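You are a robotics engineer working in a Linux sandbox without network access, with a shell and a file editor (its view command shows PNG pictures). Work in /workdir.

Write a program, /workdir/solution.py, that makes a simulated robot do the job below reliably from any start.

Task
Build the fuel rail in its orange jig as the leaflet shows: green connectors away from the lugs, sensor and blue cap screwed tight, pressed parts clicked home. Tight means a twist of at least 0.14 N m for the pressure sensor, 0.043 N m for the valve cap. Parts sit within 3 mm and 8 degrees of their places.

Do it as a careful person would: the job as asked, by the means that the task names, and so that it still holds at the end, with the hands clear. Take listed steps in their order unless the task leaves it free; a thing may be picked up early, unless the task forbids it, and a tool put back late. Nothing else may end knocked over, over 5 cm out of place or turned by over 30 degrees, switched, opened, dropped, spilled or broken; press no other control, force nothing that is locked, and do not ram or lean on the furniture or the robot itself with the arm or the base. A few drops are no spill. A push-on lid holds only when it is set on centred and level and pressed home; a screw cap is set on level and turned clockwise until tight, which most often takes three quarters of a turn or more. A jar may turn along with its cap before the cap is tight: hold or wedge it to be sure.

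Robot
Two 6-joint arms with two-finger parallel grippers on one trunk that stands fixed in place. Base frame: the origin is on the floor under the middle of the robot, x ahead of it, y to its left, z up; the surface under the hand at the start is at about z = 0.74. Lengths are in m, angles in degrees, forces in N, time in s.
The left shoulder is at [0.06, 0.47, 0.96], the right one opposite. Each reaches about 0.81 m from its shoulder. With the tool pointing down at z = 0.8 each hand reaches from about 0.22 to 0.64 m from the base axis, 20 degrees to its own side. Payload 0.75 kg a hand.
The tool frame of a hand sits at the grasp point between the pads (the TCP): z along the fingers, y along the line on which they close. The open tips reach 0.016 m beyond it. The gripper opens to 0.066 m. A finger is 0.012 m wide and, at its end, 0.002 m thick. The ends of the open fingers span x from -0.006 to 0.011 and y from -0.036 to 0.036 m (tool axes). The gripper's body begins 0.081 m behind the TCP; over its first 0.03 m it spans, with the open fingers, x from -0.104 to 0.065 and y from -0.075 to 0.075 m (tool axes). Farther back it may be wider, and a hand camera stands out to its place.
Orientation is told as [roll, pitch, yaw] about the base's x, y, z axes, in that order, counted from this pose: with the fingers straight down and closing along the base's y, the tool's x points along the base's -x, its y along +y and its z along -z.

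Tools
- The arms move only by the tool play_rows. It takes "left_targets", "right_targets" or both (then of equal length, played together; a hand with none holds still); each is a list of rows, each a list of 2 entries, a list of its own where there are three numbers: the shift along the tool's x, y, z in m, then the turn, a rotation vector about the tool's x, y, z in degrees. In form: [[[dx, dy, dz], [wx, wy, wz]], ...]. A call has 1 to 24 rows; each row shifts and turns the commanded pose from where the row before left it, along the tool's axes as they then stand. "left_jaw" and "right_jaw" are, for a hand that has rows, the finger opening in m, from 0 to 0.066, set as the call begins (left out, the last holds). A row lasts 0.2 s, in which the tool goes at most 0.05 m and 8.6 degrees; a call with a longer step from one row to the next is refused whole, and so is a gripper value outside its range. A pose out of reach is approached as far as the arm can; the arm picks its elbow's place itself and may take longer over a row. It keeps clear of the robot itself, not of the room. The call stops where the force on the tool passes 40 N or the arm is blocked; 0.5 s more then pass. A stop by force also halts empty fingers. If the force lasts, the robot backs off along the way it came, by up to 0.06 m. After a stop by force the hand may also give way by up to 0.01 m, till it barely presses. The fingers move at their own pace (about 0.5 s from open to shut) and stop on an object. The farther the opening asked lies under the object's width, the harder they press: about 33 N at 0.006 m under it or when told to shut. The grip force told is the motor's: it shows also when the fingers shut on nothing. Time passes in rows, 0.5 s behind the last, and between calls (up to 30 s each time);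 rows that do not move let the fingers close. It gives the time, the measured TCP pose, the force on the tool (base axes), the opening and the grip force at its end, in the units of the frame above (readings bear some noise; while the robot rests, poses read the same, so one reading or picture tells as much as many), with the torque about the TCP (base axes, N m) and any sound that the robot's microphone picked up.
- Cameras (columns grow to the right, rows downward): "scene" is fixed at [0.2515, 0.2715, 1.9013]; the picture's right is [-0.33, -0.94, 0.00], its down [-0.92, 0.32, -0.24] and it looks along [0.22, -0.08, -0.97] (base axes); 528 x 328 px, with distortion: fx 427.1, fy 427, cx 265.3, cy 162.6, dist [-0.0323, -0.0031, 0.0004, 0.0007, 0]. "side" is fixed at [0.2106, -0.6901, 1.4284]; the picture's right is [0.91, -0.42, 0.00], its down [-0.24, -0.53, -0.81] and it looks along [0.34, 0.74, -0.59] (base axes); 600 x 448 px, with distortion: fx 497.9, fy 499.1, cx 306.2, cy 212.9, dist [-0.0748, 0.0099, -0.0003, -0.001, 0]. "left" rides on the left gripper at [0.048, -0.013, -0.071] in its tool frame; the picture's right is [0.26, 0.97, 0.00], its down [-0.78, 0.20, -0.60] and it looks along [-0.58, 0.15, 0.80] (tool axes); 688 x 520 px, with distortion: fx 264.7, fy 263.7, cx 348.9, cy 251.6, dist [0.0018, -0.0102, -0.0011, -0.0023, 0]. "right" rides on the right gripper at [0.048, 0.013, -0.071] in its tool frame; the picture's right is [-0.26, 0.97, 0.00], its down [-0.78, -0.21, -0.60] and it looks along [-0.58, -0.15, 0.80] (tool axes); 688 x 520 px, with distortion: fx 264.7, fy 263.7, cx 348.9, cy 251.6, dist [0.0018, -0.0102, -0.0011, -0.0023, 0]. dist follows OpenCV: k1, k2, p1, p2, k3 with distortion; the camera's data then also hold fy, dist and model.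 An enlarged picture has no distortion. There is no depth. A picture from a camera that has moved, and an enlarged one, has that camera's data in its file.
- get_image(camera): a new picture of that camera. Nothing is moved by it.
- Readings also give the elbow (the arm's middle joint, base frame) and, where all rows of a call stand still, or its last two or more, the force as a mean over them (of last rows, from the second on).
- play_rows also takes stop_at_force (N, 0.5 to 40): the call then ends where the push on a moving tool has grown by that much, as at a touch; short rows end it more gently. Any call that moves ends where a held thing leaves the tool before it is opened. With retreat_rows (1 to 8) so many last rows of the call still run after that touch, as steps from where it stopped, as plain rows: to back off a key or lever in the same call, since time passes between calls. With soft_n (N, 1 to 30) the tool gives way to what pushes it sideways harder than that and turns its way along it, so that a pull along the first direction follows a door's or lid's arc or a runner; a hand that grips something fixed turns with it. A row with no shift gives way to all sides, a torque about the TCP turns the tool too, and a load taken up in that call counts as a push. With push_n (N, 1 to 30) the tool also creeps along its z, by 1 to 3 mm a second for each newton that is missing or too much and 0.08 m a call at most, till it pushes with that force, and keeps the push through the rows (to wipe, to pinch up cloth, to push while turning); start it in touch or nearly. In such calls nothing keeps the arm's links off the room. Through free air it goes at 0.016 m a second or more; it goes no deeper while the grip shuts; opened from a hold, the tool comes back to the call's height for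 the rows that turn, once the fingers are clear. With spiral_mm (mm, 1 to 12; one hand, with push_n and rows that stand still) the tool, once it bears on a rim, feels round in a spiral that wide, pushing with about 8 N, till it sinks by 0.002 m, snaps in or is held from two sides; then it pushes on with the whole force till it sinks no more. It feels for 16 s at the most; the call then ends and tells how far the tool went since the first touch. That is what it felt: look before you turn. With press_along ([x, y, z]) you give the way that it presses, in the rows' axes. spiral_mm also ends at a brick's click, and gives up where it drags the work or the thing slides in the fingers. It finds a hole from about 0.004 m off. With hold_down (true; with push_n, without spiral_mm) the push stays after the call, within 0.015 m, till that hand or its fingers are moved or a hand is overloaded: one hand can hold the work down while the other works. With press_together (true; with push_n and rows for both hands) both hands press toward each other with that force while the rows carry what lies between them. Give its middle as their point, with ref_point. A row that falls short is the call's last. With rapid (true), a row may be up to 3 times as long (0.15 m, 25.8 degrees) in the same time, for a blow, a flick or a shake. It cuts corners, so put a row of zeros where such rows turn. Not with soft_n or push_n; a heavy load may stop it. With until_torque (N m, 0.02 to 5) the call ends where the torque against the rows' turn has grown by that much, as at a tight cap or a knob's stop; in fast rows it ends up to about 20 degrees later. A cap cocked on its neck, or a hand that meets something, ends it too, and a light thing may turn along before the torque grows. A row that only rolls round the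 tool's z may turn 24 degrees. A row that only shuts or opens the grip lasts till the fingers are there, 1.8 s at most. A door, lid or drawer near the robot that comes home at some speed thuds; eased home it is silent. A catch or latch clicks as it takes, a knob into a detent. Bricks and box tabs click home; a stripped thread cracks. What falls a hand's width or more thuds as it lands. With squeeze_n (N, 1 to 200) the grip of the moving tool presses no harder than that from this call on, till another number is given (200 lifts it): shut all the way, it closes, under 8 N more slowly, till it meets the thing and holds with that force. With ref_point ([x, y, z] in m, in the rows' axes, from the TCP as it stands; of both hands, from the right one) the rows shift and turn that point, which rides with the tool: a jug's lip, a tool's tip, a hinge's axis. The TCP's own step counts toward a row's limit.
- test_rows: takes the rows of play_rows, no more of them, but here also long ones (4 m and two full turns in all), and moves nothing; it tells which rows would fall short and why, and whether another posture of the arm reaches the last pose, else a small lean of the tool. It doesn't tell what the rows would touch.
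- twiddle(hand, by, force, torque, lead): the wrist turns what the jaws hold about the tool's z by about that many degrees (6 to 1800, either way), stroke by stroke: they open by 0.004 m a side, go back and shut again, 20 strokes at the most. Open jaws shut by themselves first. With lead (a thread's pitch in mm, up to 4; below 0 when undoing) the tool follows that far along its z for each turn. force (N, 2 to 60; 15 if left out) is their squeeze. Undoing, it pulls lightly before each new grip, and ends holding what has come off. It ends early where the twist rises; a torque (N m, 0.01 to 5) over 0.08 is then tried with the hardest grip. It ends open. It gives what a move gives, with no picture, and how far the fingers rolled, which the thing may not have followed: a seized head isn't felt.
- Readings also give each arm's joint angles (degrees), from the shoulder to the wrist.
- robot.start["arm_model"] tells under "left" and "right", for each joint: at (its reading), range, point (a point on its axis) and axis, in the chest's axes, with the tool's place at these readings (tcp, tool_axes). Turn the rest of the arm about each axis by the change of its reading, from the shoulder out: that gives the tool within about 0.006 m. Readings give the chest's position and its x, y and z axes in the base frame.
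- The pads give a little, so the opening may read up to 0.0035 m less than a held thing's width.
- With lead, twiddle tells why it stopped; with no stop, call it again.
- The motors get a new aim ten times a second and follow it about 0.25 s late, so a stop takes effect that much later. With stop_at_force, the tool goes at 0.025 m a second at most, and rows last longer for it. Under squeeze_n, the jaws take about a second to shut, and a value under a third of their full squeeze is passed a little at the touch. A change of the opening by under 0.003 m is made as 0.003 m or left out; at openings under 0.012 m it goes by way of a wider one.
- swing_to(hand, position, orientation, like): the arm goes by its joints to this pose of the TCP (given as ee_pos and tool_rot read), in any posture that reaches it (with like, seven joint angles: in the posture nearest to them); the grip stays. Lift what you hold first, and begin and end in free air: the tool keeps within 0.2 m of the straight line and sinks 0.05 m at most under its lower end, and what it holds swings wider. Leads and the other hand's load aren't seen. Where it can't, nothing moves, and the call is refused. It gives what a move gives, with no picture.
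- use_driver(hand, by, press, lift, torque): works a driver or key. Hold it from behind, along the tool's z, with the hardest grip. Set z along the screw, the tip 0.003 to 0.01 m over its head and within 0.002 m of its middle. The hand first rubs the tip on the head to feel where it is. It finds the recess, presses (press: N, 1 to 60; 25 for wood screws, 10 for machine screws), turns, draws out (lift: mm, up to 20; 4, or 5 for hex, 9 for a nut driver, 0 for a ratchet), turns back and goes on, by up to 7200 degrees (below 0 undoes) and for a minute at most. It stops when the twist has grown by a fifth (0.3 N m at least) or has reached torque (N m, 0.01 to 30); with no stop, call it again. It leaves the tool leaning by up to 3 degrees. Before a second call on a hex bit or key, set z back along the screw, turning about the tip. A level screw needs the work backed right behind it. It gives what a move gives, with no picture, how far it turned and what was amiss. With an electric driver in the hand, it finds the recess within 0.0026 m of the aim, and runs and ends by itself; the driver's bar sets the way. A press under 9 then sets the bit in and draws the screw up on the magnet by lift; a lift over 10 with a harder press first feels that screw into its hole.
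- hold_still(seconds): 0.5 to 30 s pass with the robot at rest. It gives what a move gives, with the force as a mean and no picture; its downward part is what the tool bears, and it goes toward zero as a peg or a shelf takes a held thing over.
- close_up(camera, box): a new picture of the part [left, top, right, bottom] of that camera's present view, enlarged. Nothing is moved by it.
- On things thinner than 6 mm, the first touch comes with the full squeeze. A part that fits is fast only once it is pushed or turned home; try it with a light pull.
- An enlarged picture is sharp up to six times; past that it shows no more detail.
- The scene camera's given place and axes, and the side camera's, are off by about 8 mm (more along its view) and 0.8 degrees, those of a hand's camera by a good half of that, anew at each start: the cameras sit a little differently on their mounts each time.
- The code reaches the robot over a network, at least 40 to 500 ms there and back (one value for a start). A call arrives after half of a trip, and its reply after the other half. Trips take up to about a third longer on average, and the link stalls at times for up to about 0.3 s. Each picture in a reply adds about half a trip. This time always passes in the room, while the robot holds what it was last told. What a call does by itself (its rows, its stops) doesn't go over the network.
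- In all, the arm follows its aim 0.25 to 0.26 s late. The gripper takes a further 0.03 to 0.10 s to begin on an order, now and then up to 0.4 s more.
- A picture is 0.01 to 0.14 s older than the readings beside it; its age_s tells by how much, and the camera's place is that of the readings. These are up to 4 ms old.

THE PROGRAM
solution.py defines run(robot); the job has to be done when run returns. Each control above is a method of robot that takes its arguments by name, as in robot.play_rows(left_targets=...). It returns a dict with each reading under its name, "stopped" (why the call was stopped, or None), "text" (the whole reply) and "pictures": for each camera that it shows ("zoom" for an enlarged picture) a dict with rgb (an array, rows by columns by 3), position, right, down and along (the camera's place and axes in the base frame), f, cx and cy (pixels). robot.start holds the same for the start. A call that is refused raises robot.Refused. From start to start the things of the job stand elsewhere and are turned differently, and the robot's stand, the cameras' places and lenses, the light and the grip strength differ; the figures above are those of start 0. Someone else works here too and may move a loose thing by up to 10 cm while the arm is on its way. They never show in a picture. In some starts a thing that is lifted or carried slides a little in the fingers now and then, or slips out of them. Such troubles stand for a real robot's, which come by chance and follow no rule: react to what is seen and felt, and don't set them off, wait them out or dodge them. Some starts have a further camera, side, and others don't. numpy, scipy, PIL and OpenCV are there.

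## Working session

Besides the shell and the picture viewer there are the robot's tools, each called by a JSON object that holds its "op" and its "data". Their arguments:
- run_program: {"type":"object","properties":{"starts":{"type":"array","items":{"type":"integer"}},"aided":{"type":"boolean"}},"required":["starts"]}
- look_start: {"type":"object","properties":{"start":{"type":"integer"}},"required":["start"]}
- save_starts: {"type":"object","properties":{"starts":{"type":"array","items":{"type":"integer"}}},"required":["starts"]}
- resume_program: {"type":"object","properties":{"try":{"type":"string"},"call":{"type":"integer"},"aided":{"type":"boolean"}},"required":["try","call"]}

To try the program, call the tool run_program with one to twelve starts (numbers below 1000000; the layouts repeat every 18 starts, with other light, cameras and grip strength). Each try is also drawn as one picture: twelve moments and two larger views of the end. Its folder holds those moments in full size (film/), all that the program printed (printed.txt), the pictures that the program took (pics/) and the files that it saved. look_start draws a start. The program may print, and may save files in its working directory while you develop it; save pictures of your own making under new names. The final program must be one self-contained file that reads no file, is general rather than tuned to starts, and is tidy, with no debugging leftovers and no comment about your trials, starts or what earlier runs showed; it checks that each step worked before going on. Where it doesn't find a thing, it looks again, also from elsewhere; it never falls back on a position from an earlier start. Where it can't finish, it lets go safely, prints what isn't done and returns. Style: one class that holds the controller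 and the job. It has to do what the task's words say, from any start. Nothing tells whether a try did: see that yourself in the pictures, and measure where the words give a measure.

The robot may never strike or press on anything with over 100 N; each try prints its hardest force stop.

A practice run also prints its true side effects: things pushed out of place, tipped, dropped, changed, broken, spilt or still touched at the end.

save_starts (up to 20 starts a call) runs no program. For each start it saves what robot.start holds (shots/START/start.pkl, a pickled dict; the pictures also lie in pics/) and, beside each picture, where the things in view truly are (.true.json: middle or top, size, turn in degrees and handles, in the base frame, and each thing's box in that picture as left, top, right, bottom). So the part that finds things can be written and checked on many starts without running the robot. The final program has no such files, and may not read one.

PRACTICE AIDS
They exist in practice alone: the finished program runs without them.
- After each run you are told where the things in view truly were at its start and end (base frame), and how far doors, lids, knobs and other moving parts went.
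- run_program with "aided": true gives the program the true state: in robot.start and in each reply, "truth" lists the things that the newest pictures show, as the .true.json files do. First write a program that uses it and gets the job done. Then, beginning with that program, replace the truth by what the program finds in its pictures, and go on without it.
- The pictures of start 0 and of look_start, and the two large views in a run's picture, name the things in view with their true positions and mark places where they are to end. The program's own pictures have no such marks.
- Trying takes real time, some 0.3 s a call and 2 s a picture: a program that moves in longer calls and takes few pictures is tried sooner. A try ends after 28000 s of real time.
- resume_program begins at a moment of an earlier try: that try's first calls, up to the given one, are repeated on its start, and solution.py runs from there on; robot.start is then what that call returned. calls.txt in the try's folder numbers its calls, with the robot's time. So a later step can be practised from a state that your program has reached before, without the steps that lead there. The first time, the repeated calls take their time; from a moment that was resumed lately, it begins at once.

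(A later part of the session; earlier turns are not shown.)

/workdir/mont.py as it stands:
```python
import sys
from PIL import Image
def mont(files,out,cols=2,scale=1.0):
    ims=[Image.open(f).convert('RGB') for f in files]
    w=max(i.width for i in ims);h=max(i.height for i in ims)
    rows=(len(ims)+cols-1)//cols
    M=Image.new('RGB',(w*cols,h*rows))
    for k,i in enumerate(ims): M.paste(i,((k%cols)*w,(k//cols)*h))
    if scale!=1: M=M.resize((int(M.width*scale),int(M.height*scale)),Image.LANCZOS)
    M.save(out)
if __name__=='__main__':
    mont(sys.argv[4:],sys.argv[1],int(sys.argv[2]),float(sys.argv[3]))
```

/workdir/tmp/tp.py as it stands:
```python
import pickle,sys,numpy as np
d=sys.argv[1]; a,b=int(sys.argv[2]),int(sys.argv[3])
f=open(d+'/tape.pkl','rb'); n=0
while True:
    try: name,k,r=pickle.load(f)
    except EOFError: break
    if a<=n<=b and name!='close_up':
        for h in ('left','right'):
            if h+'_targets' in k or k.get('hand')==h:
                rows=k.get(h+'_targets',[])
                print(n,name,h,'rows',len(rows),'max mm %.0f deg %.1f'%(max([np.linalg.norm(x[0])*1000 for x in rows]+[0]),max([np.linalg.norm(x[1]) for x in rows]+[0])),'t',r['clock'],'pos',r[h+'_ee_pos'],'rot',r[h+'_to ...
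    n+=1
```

View /workdir/tmp/m.png

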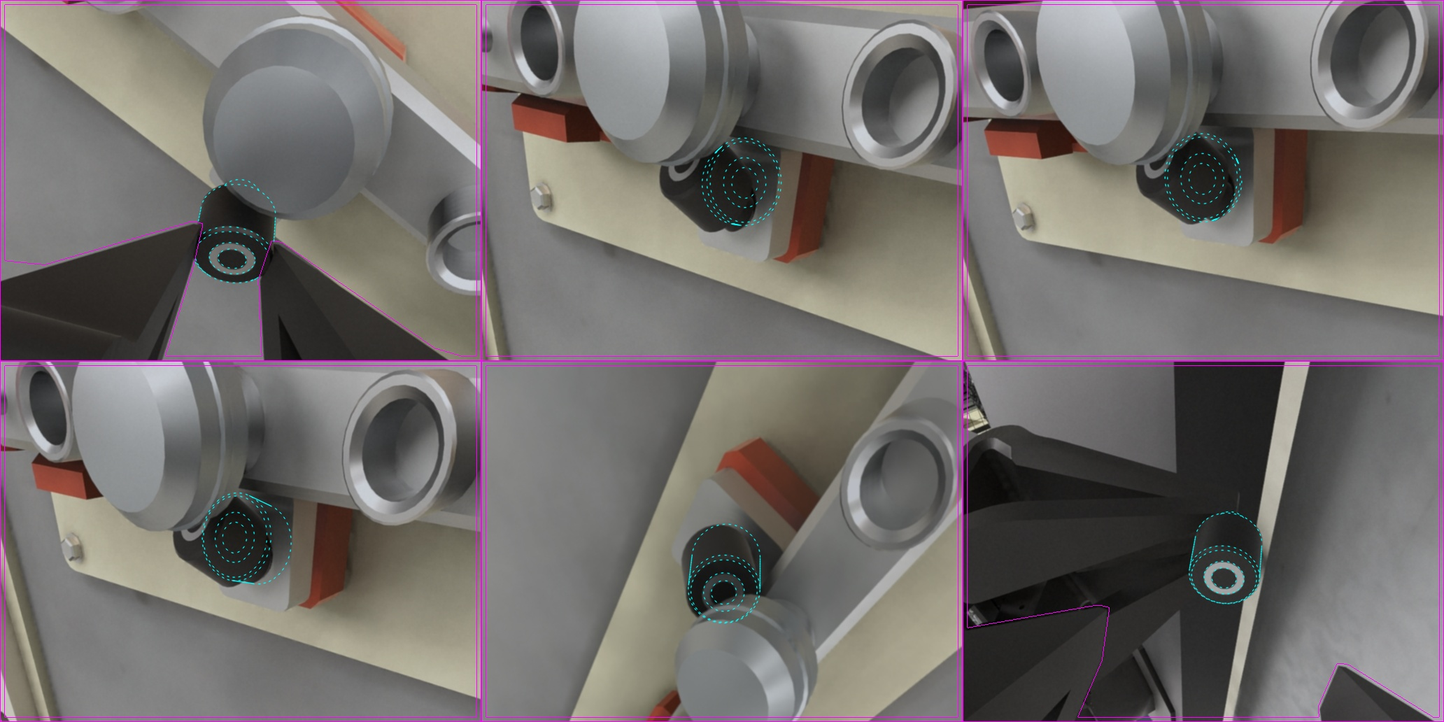

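```bash
cd /workdir && for d in runs/04[0-9]_* runs/05*; do if grep -q " cant " $d/log.txt 2>/dev/null; then S=${d##*start}; echo "$d L$((S%18)): $(awk '/ cant /{p=1} p&&/ cant |push|inspect|LOST|checkpoint/{print} /checkpoint bush/{p=0}' $d/log.txt | sed -E 's/^#[0-9]+ t=[0-9]+ cpu=[0-9]+ +//; s/open .*//; s/array//g' | cut -c1-110 | head -8 | tr '\n' '|')"; fi; done | cut -c1-520; grep -h -A12 "STEP bush \[-93" runs/055_*/log.txt | grep push | cut -c1-200 | head
```

```text
runs/043_start0 L0: cant [-0.4  0.   0.9] 26.0|push left at [-0.4 -0.6  5.5] 3:3.7 3:0.5 3:0.1 5:0.2 no click [-0.3  0.8  1. ] |inspect None|LOST bush|checkpoint bush FAILED|
runs/043_start5 L5: cant [-0.4  0.   0.9] 26.0|push left at [0.6 0.2 6.5] 3:4.2 3:1.1 3:0.1 3:0.2 5:-0.0 no click [-0.   0.8  0.1] |inspect (([0.3, 0. , 0.8]), ([0.5, 0. ]))|push left at [ 0.5 -0.1  0.3] 3:0.1 5:-0.1 7:-0.2 9:-0.1 12:-0.2 15:-0.3 18:-0.6 21:-1.3 CLICK [ 0.2 -0.3 -0.9|inspect (([ 0.3, -0.3,  0. ]), ([0.8, 0. ]))|checkpoint bush DONE|
runs/043_start9 L9: cant [-0.3  0.1  0.9] 20.0|LOST bush|LOST bush|push left at [ 1.1 -0.7  6.1] 3:0.9 3:-0.5 3:-0.8 5:-0.6 no click [ 0.   1.1 -0.4] |inspect None|LOST bush|checkpoint bush FAILED|
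runs/045_start9 L9: cant [-0.3  0.1  0.9] 20.0|LOST bush|LOST bush|LOST bush|checkpoint bush FAILED|
runs/046_start0 L0: cant [-0.4  0.   0.9] 26.0|push left at [-0.5  1.1  3.7] 3:1.2 3:0.7 5:0.3 no click [-0.3  0.7  0.2] |inspect (([0.5, 0.1, 1. ]), ([0.1, 0. ]))|push left at [0.7 0.1 0.3] 3:0.3 5:0.2 7:0.1 9:0.0 12:-0.1 15:-0.8 CLICK [ 0.7  0.3 -0.5] |inspect (([-0.2,  0. , -0.2]), ([0.3, 0. ]))|checkpoint bush DONE|
runs/052_start27 L9: cant [-0.4  0.   0.9] 26.0|LOST bush|push left at [ 0.5 -0.5  4.2] 3:1.1 3:0.1 5:-0.1 no click [-0.1 -0.   0.3] |inspect None|inspect None|LOST bush|checkpoint bush FAILED|
runs/052_start36 L0: cant [-0.3  0.1  0.9] 20.0|push left at [-0.5  0.9  6.9] 3:2.5 3:2.4 5:-0.4 5:-0.3 no click [-0.3  0.1 -0.4] |inspect (([0.5, 0. , 0.8]), ([0.2, 0. ]))|push right at [0.3 0.  1.2] 3:1.6 5:1.3 7:1.3 9:1.1 12:1.1 15:1.1 18:0.9 21:0.3 CLICK [-0.2 -0.2  0.1] |inspect (([-0.2, -0. , -0.4]), ([0.1, 0. ]))|checkpoint bush DONE|
runs/054_start27 L9: cant [-0.4  0.   0.9] 26.0|LOST bush|LOST bush|push left at [-0.4 -0.2  4.4] 3:1.3 3:0.4 5:0.2 no click [0.5 0.4 2.1] |inspect 0.82 [ 0.2 -0.1  0.9] lean 0.1 spin 117.6|push left at [-0.9  0.5  0.7] 3:0.7 5:0.7 7:0.4 9:0.0 12:-0.2 15:-0.1 18:-0.3 21:-1.1 CLICK [-0.8  0.7 -0.6] |inspect 0.83 [ 0.1 -0.4  0.4] lean 0.6 spin 122.6|checkpoint bush DONE|
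runs/055_start23 L5: cant [-0.4  0.   0.9] 26.0|push left at [-0.4 -0.5  4.5] 3:2.9 3:0.2 3:-0.0 5:0.0 no click [-0.6  0.3  0.2] |inspect 0.85 [-0.4 -0.1  0.9] lean 0.1 spin 131.9|push left at [-1.2  0.7  1.4] 3:1.2 5:1.1 7:0.9 9:0.8 12:0.6 15:0.6 18:0.3 21:-0.5 CLICK [-0.7  0.9 -0. ] |inspect 0.81 [-0.5 -0.2  0.3] lean 0.1 spin 128.9|checkpoint bush DONE|
runs/055_start45 L9: cant [-0.3  0.1  0.9] 20.0|LOST bush|push left at [-0.3  0.8  7.3] 3:2.0 3:-0.5 3:-1.3 5:-1.3 no click [-0.2 -0.2 -0.7] |inspect 0.23 [ 6.3 -1.5  0.4] lean 44.3 spin -12.4|inspect 0.27 [ 5.2 -0.1  1.7] lean 32.6 spin 151.5|inspect 0.24 [ 0.9  1.1 -1.4] lean 21.8 spin 0.9|LOST bush|inspect 0.34 [-0.5  1.4  2.3] lean 28.1 spin -9.9|
runs/055_start54 L0: cant [-0.4  0.   0.9] 26.0|push left at [0.2 0.7 5.4] 3:0.5 3:0.3 5:0.3 no click [ 0.3 -0.6  0.5] |inspect 0.84 [-0.2 -0.2  1. ] lean 0.2 spin 131.7|push left at [-0.2 -0.4  0.8] 3:0.8 5:0.7 7:0.3 9:0.4 12:0.0 15:-0.7 CLICK [-0.1 -0.2 -0.3] |inspect 0.85 [-0.6 -0.2  0.2] lean 0.1 spin 131.9|checkpoint bush DONE|
runs/055_start63 L9: cant [-0.3  0.   0.9] 20.0|LOST bush|LOST bush|checkpoint bush FAILED|
runs/055_start65 L11: cant [0.1 0.1 1. ] 8.0|push right at [ 0.3 -0.4  2.2] 3:-2.4 no click [ 1.1 -0.7 -2.3] |inspect 0.82 [ 0.  -0.2  1. ] lean 0.3 spin 75.4|push right at [0.  0.7 0.3] 3:0.5 5:0.6 7:0.4 9:0.4 12:0.3 15:0.2 18:0.1 21:-0.5 CLICK [ 0.6  0.3 -0.1] |inspect 0.84 [ 0.3 -0.1  0.2] lean 0.1 spin 70.6|checkpoint bush DONE|
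runs/055_start83 L11: cant [0.1 0.1 1. ] 8.0|push right at [ 0.6 -0.2  4.4] 3:2.5 3:2.6 5:0.7 5:-1.6 no click [ 0.3 -0.1 -1.6] |inspect 0.85 [ 0.2 -0.   1.2] lean 0.2 spin 90.2|push right at [ 0.5 -0.5  0.2] 3:0.2 5:0.1 7:-0.1 9:-0.1 12:-0.4 15:-1.2 CLICK [ 0.7 -0.4 -1. ] |inspect 0.83 [ 0.4 -0.2  0.5] lean 0.1 spin 90.3|checkpoint bush DONE|
#444 t=1002 cpu=142   push left at [0.2 0.7 9.1] 3:5.0 3:0.5 3:0.2 5:0.2 7:0.1 9:0.1 12:0.1 15:0.0 18:-0.9 CLICK [-0.6 -0.9 -0.1] open 16.6 q [31. 51. 60. -1. 69. 28.]
#506 t=1038 cpu=139   push left at [ 0.2  0.5 10. ] 3:5.9 3:2.5 3:0.8 3:0.6 5:0.5 7:0.5 9:0.5 12:0.4 15:0.1 18:-0.8 CLICK [ 0.2 -0.6 -0.3] open 16.5 q [32. 50. 62. -3. 67. 29.]
#402 t=947 cpu=121   push left at [-0.4 -0.3  9.5] 3:8.5 3:6.1 3:4.4 3:2.5 3:0.7 3:0.6 5:0.6 7:0.6 9:0.6 12:0.5 15:0.5 18:0.4 21:0.2 24:-0.4 CLICK [ 0.1 -0.6 -0.3] open 16.5 q [31. 52. 58. -2. 71. 28.
#543 t=1133 cpu=134   push left at [ 0.4  0.7 10.2] 3:7.8 3:5.1 3:3.1 3:1.2 3:-0.1 3:-0.2 5:-0.3 7:-0.8 9:-0.9 12:-0.5 15:-0.8 18:-2.0 CLICK [ 0.   0.5 -1.5] open 16.7 q [32. 48. 66. -4. 62. 30.]
#536 t=1066 cpu=137   push left at [ 0.1  0.  10.4] 3:6.5 3:4.1 3:0.7 3:0.0 5:-0.1 7:-0.1 9:-0.2 12:-0.3 15:-0.4 18:-0.5 21:-1.7 CLICK [-0.1 -0.1 -1.3] open 16.6 q [38. 48. 67. -2. 64. 34.]
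#421 t=849 cpu=123   push left at [0.4 0.2 9.9] 3:6.2 3:5.0 3:2.5 3:0.3 3:0.2 5:0.1 7:0.1 9:0.1 12:0.0 15:0.1 18:-0.2 21:-1.3 CLICK [-0.2 -0.  -1. ] open 16.4 q [38. 47. 68. -1. 63. 34.]
```

```bash
cd /workdir; ls pics | head -30
```

```text
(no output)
```

```bash
cd /workdir && ls runs | head -12; ls runs/001* runs/002* | head -40; ls tmp/*leaf* tmp/*.png 2>/dev/null | head -30
```

```text
002_start0
003_start0
004_start0
004_start1
004_start2
005_start0
006_start0
006_start12
006_start3
006_start8
007_start0
008_start0
runs/002_start0:
calls.txt
film
film.png
pics
printed.txt
solution.py
tmp/a.png
tmp/b.png
tmp/d0.png
tmp/d1.png
tmp/d13.png
tmp/d2.png
tmp/d7.png
tmp/d9.png
tmp/fall_19.png
tmp/fall_26.png
tmp/fall_34.png
tmp/h0.png
tmp/h1.png
tmp/h13.png
tmp/h2.png
tmp/h7.png
tmp/h9.png
tmp/m.png
tmp/m16.png
tmp/m17.png
tmp/m5.png
tmp/r_bus.png
tmp/r_rin.png
tmp/s0.png
tmp/s1.png
tmp/s10.png
tmp/s13.png
tmp/s2.png
tmp/s3.png
tmp/s4.pngls: cannot access 'runs/001*': No such file or directory
```

```bash
cd /workdir && ls runs/002_start0/pics runs/003_start0/pics runs/005_start0/pics | head -80; head -50 runs/002_start0/solution.py
```

```text
runs/002_start0/pics:
000_left.json
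000_left.png
000_right.json
000_right.png
000_scene.json
000_scene.png
000_side.json
000_side.png
001_zoom.json
001_zoom.png
002_zoom.json
002_zoom.png
003_zoom.json
003_zoom.png
004_zoom.json
004_zoom.png
005_zoom.json
005_zoom.png
006_zoom.json
006_zoom.png
007_zoom.json
007_zoom.png
008_zoom.json
008_zoom.png
009_zoom.json
009_zoom.png
010_zoom.json
010_zoom.png
012_zoom.json
012_zoom.png
013_zoom.json
013_zoom.png

runs/003_start0/pics:
000_left.json
000_left.png
000_right.json
000_right.png
000_scene.json
000_scene.png
000_side.json
000_side.png
007_left.json
007_left.png
008_zoom.json
008_zoom.png
011_left.json
011_left.png
015_left.json
015_left.png
018_left.json
018_left.png

runs/005_start0/pics:
000_left.json
000_left.png
000_right.json
000_right.png
000_scene.json
000_scene.png
000_side.json
000_side.png
003_scene.json
003_scene.png
004_zoom.json
004_zoom.png
005_zoom.json
005_zoom.png
006_zoom.json
006_zoom.png
007_zoom.json
007_zoom.png
008_zoom.json
008_zoom.png
009_zoom.json
009_zoom.png
010_zoom.json
010_zoom.png
011_zoom.json
import numpy as np
from PIL import Image
def run(robot):
    print(robot.start.keys())
    print({k:v for k,v in robot.start.items() if k!='pictures'})
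    print([m for m in dir(robot) if not m.startswith('_')])
    r=robot.close_up(camera='scene', box=[150,0,350,130])
    print({k:v for k,v in r.items() if k!='pictures'})
    print({k:(v if k!='rgb' else v.shape) for k,v in r['pictures']['zoom'].items()})
    for b in ([160,0,250,70],[240,0,330,60],[170,50,260,125],[250,30,345,105],[210,85,370,165],[210,130,390,215]):
        r=robot.close_up(camera='scene', box=b)
    r=robot.close_up(camera='side', box=[340,60,500,260])
    r=robot.close_up(camera='side', box=[200,160,400,330])
    r=robot.close_up(camera='side', box=[270,280,470,400])
    r=robot.close_up(camera='right', box=[360,300,560,490])
    r=robot.close_up(camera='left', box=[100,290,320,490])
```

```bash
cd /workdir && python3 mont.py tmp/m.png 2 1.0 runs/003_start0/pics/008_zoom.png runs/002_start0/pics/001_zoom.png
```

```text
(no output)
```

View /workdir/tmp/m.png

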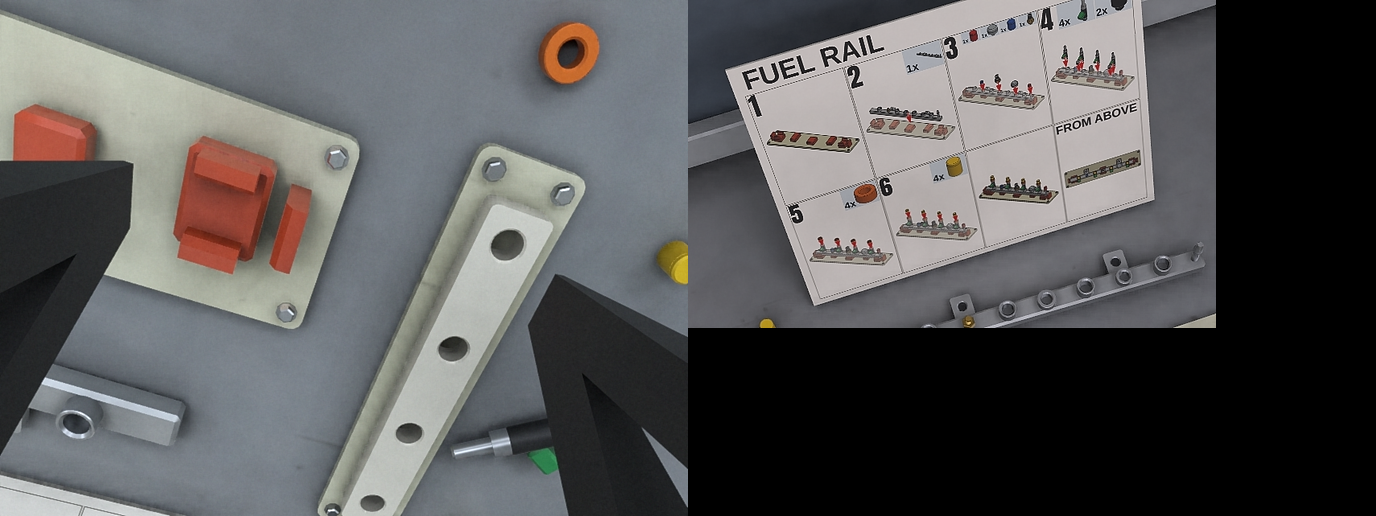

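```bash
cd /workdir && awk '/STEP injector/{n++} n>=4' runs/055_start52/log.txt | cut -c1-230 | head -60
```

```text
#672 t=1358 cpu=190 STEP injector [139.5   0. ]
#672 t=1358 cpu=191 SET ASIDE ring
#672 t=1358 cpu=191 take ring [-399.1  213.9    0. ] tilt 0
#675 t=1368 cpu=191   follow ring f0675_83.jpg merit 0.81 [0.3 1.  0.2] [ 0. -0.  0.]
#680 t=1376 cpu=192   close_on left w 21.0 end 0 lean 35 open 20.1 [ 1.5 -1.1] q [ 24.  61.  55.   3.  33. -13.]
#684 t=1390 cpu=198   follow ring f0684_84.jpg merit 0.65 [-0.6  0.2  0.5] [-0.4 -0.5  0.1]
#688 t=1396 cpu=198 put down True [ -84.3 -131.1   -0.2]
#688 t=1396 cpu=198 SHOVE injector [-347.4  233.5    8.8] room inf
#690 t=1409 cpu=206   follow injector f0690_85.jpg merit 0.76 [0.9 0.1 1.3] [-0.2 -0.8 -0.7]
#696 t=1421 cpu=206 LOST injector
#696 t=1421 cpu=206 survey [-284.33  232.87    0.  ] 101.72942260897123
#702 t=1426 cpu=206 views 4
#702 t=1426 cpu=208 surveyed; missing [] rss 475 132
#702 t=1426 cpu=208 shoved (array([-324.4,  231.3,   10.8]), 'room 9.5')
#702 t=1426 cpu=208 SHOVE injector [-324.4  231.3   10.8] room 9.5
#702 t=1426 cpu=209 shoved (array([-324.4,  231.3,   10.8]), 'room 9.5')
#702 t=1426 cpu=209 SHOVE injector [-324.4  231.3   10.8] room 9.5
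#702 t=1426 cpu=210 shoved (array([-324.4,  231.3,   10.8]), 'room 9.5')
#702 t=1426 cpu=211 take injector [-324.4  231.3   10.8] tilt 92
#705 t=1438 cpu=211   follow injector f0705_86.jpg merit 0.75 [-0.2  1.5 -0.4] [ 0.4 -2.3  2.4]
#705 t=1438 cpu=211 SHOVE injector [-324.7  231.2    8.8] room inf
#707 t=1445 cpu=216   follow injector f0707_87.jpg merit 0.81 [ 0.4 -0.  -0.2] [ 0.1 -0.2 -0.3]
#713 t=1456 cpu=216 LOST injector
#713 t=1456 cpu=216 survey [-262.1   231.68    0.  ] 101.72942260897123
#719 t=1461 cpu=216 views 4
#719 t=1461 cpu=218 surveyed; missing [] rss 475 132
#719 t=1461 cpu=218 shoved (array([-316.4,  246.1,    5.9]), 'room inf')
#719 t=1461 cpu=218 SHOVE injector [-316.4  246.1    5.9] room inf
#719 t=1461 cpu=220 shoved (array([-316.4,  246.1,    5.9]), 'room inf')
#719 t=1461 cpu=220 SHOVE injector [-316.4  246.1    5.9] room inf
#719 t=1461 cpu=222 shoved (array([-316.4,  246.1,    5.9]), 'room inf')
#719 t=1461 cpu=222 SHOVE injector [-316.4  246.1    5.9] room inf
#719 t=1461 cpu=224 shoved (array([-316.4,  246.1,    5.9]), 'room inf')
#719 t=1461 cpu=224 SHOVE injector [-316.4  246.1    5.9] room inf
#719 t=1461 cpu=225 shoved (array([-316.4,  246.1,    5.9]), 'room inf')
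#719 t=1461 cpu=226 SHOVE injector [-316.4  246.1    5.9] room inf
#719 t=1461 cpu=227 shoved (array([-316.4,  246.1,    5.9]), 'room inf')
#719 t=1461 cpu=227 take injector [-316.4  246.1    5.9] tilt 89
#719 t=1461 cpu=227 SHOVE injector [-316.4  246.1    5.9] room inf
#719 t=1461 cpu=229 shoved (array([-316.4,  246.1,    5.9]), 'room inf')
#719 t=1461 cpu=229 SHOVE injector [-316.4  246.1    5.9] room inf
#719 t=1461 cpu=230 shoved (array([-316.4,  246.1,    5.9]), 'room inf')
#719 t=1461 cpu=230 SHOVE injector [-316.4  246.1    5.9] room inf
#719 t=1461 cpu=232 shoved (array([-316.4,  246.1,    5.9]), 'room inf')
#719 t=1461 cpu=232 SHOVE injector [-316.4  246.1    5.9] room inf
#719 t=1461 cpu=234 shoved (array([-316.4,  246.1,    5.9]), 'room inf')
#719 t=1461 cpu=234 SHOVE injector [-316.4  246.1    5.9] room inf
#719 t=1461 cpu=235 shoved (array([-316.4,  246.1,    5.9]), 'room inf')
#719 t=1461 cpu=235 SHOVE injector [-316.4  246.1    5.9] room inf
#719 t=1461 cpu=237 shoved (array([-316.4,  246.1,    5.9]), 'room inf')
#719 t=1461 cpu=237 take injector [-316.4  246.1    5.9] tilt 89
#719 t=1461 cpu=237 SHOVE injector [-316.4  246.1    5.9] room inf
#719 t=1461 cpu=238 shoved (array([-316.4,  246.1,    5.9]), 'room inf')
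#719 t=1461 cpu=238 SHOVE injector [-316.4  246.1    5.9] room inf
#719 t=1461 cpu=240 shoved (array([-316.4,  246.1,    5.9]), 'room inf')
#719 t=1461 cpu=240 SHOVE injector [-316.4  246.1    5.9] room inf
#719 t=1461 cpu=242 shoved (array([-316.4,  246.1,    5.9]), 'room inf')
#719 t=1461 cpu=242 SHOVE injector [-316.4  246.1    5.9] room inf
#719 t=1461 cpu=243 shoved (array([-316.4,  246.1,    5.9]), 'room inf')
#719 t=1461 cpu=243 SHOVE injector [-316.4  246.1    5.9] room inf
```

```bash
cd /workdir && awk '/STEP ring/{n++} n>=3' runs/055_start54/log.txt | cut -c1-210 | head -75
```

```text
#703 t=1593 cpu=176 STEP ring [46.5  0. ]
#703 t=1593 cpu=177 take ring [-167.9 -146.5   -0.2] tilt 0
#705 t=1599 cpu=178   follow ring f0705_89.jpg merit 0.81 [-0.8  0.1  0.1] [ 0.   0.1 -0. ]
#708 t=1606 cpu=178   close_on left w 21.0 end 0 lean 10 open 19.5 [ 0.6 -0.9] q [ 40.  27. 118. -17.  37. 109.]
#711 t=1613 cpu=178   follow ring f0711_90.jpg merit 0.63 [-0.3  0.3 -0.7] [-0.1 -1.5 -0.1]
#711 t=1613 cpu=178   follow injector f0711_91.jpg merit 0.78 [-0.5  0.1  0.1] [-0.1  0.1  0.4]
   #720 play_rows: stopped in row 3 (left hand): the held thing left the tool; the commanded pose is now the measured one
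#723 t=1632 cpu=178   push left at [ 0.8 -0.3 25.1] 3:22.2 3:21.7 5:20.2 5:19.8 7:16.2 7:10.2 7:1.5 7:-3.1 no click [-1.6 -0.7 -3. ] open 17.2 q [44. 57. 37. -3. 78. -4.]
#727 t=1646 cpu=179   look_at ring right covered [0.36 0.07] -> 0.00
#728 t=1646 cpu=179   follow injector f0728_92.jpg merit 0.64 [-0.3 -0.7  0.1] [-0.1 -0.3  0.6]
#728 t=1646 cpu=179   follow ring f0728_93.jpg merit 0.29 [-3.3 -0.4 14.6] [ -0.7  -0.9 117.1]
#728 t=1646 cpu=179   inspect 0.29 [-3.2 -0.3 14.6] lean 0.9 spin 12.1
#729 t=1650 cpu=179   look_at ring right covered [0.29 0.  ] -> 0.14
#730 t=1650 cpu=180   follow injector f0730_94.jpg merit 0.66 [ 0.1 -0.5  0. ] [-0.2 -0.3  0.6]
#730 t=1650 cpu=180   follow ring f0730_95.jpg merit 0.13 [-3.  -0.7 15.8] [ -3.3  -4.4 121.1]
#730 t=1650 cpu=180   inspect 0.13 [-2.6 -0.5 15.8] lean 4.5 spin 16.2
#731 t=1653 cpu=180   look_at ring right covered [0.29 0.14] -> 0.07
#732 t=1653 cpu=180   follow injector f0732_96.jpg merit 0.65 [-0.1 -0.5  0.1] [-0.1 -0.3  0.6]
#732 t=1653 cpu=181   follow ring f0732_97.jpg merit 0.43 [-3.1 -0.2 14.3] [ -4.5 -13.1  93.7]
#732 t=1653 cpu=181   inspect 0.43 [-2.1  0.4 14.4] lean 12.4 spin -10.9
#732 t=1653 cpu=181 LOST ring
#732 t=1653 cpu=181 survey [46.5  0.   0. ] 71.52443057161611
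#740 t=1668 cpu=181 views 4
#740 t=1668 cpu=182 surveyed; missing ['ring'] rss 446 138
#740 t=1668 cpu=182 survey [46.5  0.   0. ] 171.5244305716161
#750 t=1687 cpu=183 views 6
#750 t=1687 cpu=184 surveyed; missing ['ring'] rss 446 138
#752 t=1700 cpu=184   look_at ring left covered [0.07 0.36] -> 0.07
#753 t=1700 cpu=184   follow injector f0753_98.jpg merit 0.63 [-0.6  0.2  0. ] [0.2 0.5 0.5]
#753 t=1700 cpu=185   follow ring f0753_99.jpg merit 0.41 [-0.7  0.7 15. ] [ 4.  -2.1 -4.1]
#753 t=1700 cpu=185   inspect 0.41 [-0.6  1.1 15. ] lean 4.6 spin -4.1
#753 t=1700 cpu=185 survey None 2000.0
#802 t=1774 cpu=187 views 32
#802 t=1774 cpu=194 surveyed; missing ['ring'] rss 491 135
#802 t=1774 cpu=194 take ring [-400.9 -200.6   -0.2] tilt 0
#805 t=1790 cpu=194   follow ring f0805_100.jpg merit 0.78 [-0.4 -0.6  0.1] [-0.   0.1  0. ]
#808 t=1798 cpu=194   close_on left w 21.0 end 0 lean 10 open 17.5 [-0.1 -0. ] q [  1.  16. 142. -24.  26. 123.]
#812 t=1807 cpu=195   follow ring f0812_101.jpg merit 0.53 [-0.2  0.6 -1.9] [ 0.5 -2.   0.2]
#812 t=1807 cpu=195   follow injector f0812_102.jpg merit 0.60 [-0.5  0.1  0.1] [-0.   0.3  0.4]
#814 t=1810 cpu=195   follow ring f0814_103.jpg merit 0.46 [ 0.1  0.1 -0.2] [-0.1  0.  -0. ]
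#814 t=1810 cpu=195   follow ring f0814_104.jpg merit 0.43 [ 0.9  0.9 -0.1] [ 19.3 -19.4  -0.2]
#814 t=1810 cpu=196   follow ring f0814_105.jpg merit 0.34 [-1.  -1.6 -1.2] [-0.3  3.6  2. ]
#814 t=1810 cpu=196   follow ring f0814_106.jpg merit 0.18 [-0.2  0.8  3.9] [-6.1  5.1  2.1]
#814 t=1810 cpu=196   follow ring f0814_107.jpg merit 0.37 [-1.7 -2.6 -1. ] [-6.9  7.5  2.2]
#814 t=1810 cpu=196   follow injector f0814_108.jpg merit 0.63 [-0.3 -0.1  0. ] [-0.1  0.1  0.4]
#823 t=1826 cpu=196   push left at [ 0.8 -0.5 25. ] 3:21.5 3:22.0 5:20.4 5:20.5 7:12.2 7:11.5 no click [-1.6 -0.4 12. ] open 20.8 q [44. 56. 34. -2. 81. -4.]
#826 t=1829 cpu=196   follow injector f0826_109.jpg merit 0.54 [-0.5  0.   0.1] [-0.1  0.2  0.5]
#826 t=1829 cpu=197   follow ring f0826_110.jpg merit 0.48 [ -0.1  -0.4 -11.7] [  0.6   0.7 151.9]
#826 t=1829 cpu=197   inspect 0.48 [-0.1 -0.4 -0.2] lean 0.3 spin 1.9
#827 t=1833 cpu=197   look_at ring left covered [0.07 0.14] -> 0.00
#828 t=1833 cpu=197   follow injector f0828_111.jpg merit 0.51 [-0.4  0.  -0. ] [0.3 0.6 0.4]
#828 t=1833 cpu=198   follow ring f0828_112.jpg merit 0.50 [ -0.4  -0.1 -11.9] [  1.4  -0.5 149.9]
#828 t=1833 cpu=198   inspect 0.50 [-0.3 -0.2 -0.4] lean 0.2 spin -0.1
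#829 t=1836 cpu=198   look_at ring left covered [0.   0.14] -> 0.00
#830 t=1836 cpu=198   follow injector f0830_113.jpg merit 0.52 [-0.4  0.1  0.1] [-0.1  0.3  0.3]
#830 t=1836 cpu=199   follow ring f0830_114.jpg merit 0.52 [ -0.3  -0.4 -11.7] [  0.9   0.2 150.1]
#830 t=1836 cpu=199   inspect 0.52 [-0.3 -0.4 -0.2] lean 0.1 spin 0.1
#830 t=1836 cpu=199 checkpoint ring DONE
#830 t=1836 cpu=199 STEP ring [139.5   0. ]
#831 t=1841 cpu=199   look_at ring left covered [0.07 0.43] -> 0.07
#832 t=1841 cpu=199   follow injector f0832_115.jpg merit 0.79 [-0.3 -0.3  0.1] [-0.1  0.2  0.4]
#832 t=1841 cpu=199   follow ring f0832_116.jpg merit 0.07 [ 4.4 -3.4  4. ] [-0.3  0.  -9.5]
#832 t=1841 cpu=199   inspect 0.07 [ 4.4 -3.5  4. ] lean 0.3 spin -9.5
#832 t=1841 cpu=199 survey None 2000.0
#881 t=1918 cpu=202 views 32
#881 t=1918 cpu=208 surveyed; missing ['ring'] rss 499 138
#881 t=1918 cpu=208 survey None 2000.0
#931 t=2004 cpu=211 views 32
#931 t=2004 cpu=216 surveyed; missing ['ring'] rss 499 138
#931 t=2004 cpu=216 survey None 2000.0
#982 t=2096 cpu=219 views 32
#982 t=2096 cpu=224 surveyed; missing ['ring'] rss 509 138
#982 t=2096 cpu=225 checkpoint ring FAILED
```

```bash
cd /workdir && d=runs/055_start54; python3 mont.py tmp/m.png 3 0.65 $d/f0711_90.jpg $d/f0728_93.jpg $d/f0732_97.jpg $d/f0753_99.jpg $d/f0814_103.jpg $d/f0830_114.jpg; python3 tmp/tp.py $d 711 725 | cut -c1-200
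```

```text
712 swing_to left rows 0 max mm 0 deg 0.0 t 1614.7 pos [0.5057, 0.049, 0.8968] rot [2.2, -10.2, -48.7] w 0.0195 ff 3.5 F [-15.3, 14.8, -5.5]  
713 play_rows left rows 6 max mm 16 deg 2.8 t 1616.8 pos [0.505, 0.0487, 0.8862] rot [3.4, -9.0, -48.6] w 0.0195 ff 3.7 F [14.2, -15.9, 1.5]  
714 play_rows left rows 3 max mm 19 deg 1.9 t 1618.2 pos [0.504, 0.0499, 0.8832] rot [2.8, -8.3, -48.5] w 0.0195 ff 3.2 F [-23.2, 22.5, -1.4]  
715 play_rows left rows 3 max mm 23 deg 2.5 t 1619.7 pos [0.5043, 0.05, 0.8828] rot [3.4, -8.3, -48.7] w 0.0195 ff 3.8 F [12.6, -11.7, -0.7]  
716 play_rows left rows 3 max mm 4 deg 0.7 t 1621.1 pos [0.5044, 0.0493, 0.8813] rot [3.2, -8.5, -48.3] w 0.0195 ff 3.3 F [6.3, -5.3, -2.3]  
717 play_rows left rows 3 max mm 2 deg 0.5 t 1622.5 pos [0.505, 0.0492, 0.8808] rot [3.3, -8.8, -48.7] w 0.0191 ff 3.1 F [22.3, -20.6, 2.5]  
718 play_rows left rows 3 max mm 18 deg 1.6 t 1624.5 pos [0.5049, 0.0498, 0.8773] rot [3.3, -8.7, -48.7] w 0.0208 ff 3.2 F [13.1, -11.5, 6.4]  
719 play_rows left rows 3 max mm 17 deg 1.3 t 1625.9 pos [0.5049, 0.0506, 0.8713] rot [3.4, -8.5, -48.7] w 0.0208 ff 3.1 F [6.2, -4.8, 8.0]  
720 play_rows left rows 3 max mm 6 deg 0.3 t 1627.9 pos [0.5037, 0.0518, 0.862] rot [3.1, -7.6, -48.5] w 0.0172 ff 3.1 F [-14.5, 15.6, -2.0] stopped in row 3 (left hand): the held thing left the tool;
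721 swing_to left rows 0 max mm 0 deg 0.0 t 1628.9 pos [0.5039, 0.0516, 0.8625] rot [3.1, -7.6, -48.5] w 0.0175 ff 3.3 F [-10.5, 9.1, -3.9]  
722 play_rows left rows 3 max mm 2 deg 1.1 t 1630.5 pos [0.5048, 0.0508, 0.8579] rot [3.2, -8.0, -48.8] w 0.0172 ff 3.3 F [22.7, -19.6, 0.6]  
723 swing_to left rows 0 max mm 0 deg 0.0 t 1631.5 pos [0.5047, 0.0508, 0.858] rot [3.2, -8.0, -48.8] w 0.0172 ff 2.8 F [-11.8, 10.8, -4.1]  
724 play_rows left rows 1 max mm 0 deg 0.0 t 1632.6 pos [0.5046, 0.0506, 0.8583] rot [3.1, -8.0, -48.8] w 0.0304 ff 0.1 F [-8.3, 9.0, -3.5]  
725 play_rows left rows 5 max mm 26 deg 1.3 t 1634.4 pos [0.4997, 0.0544, 0.8918] rot [3.0, -8.2, -48.6] w 0.0304 ff 0.2 F [17.6, -18.1, 2.0]  
```

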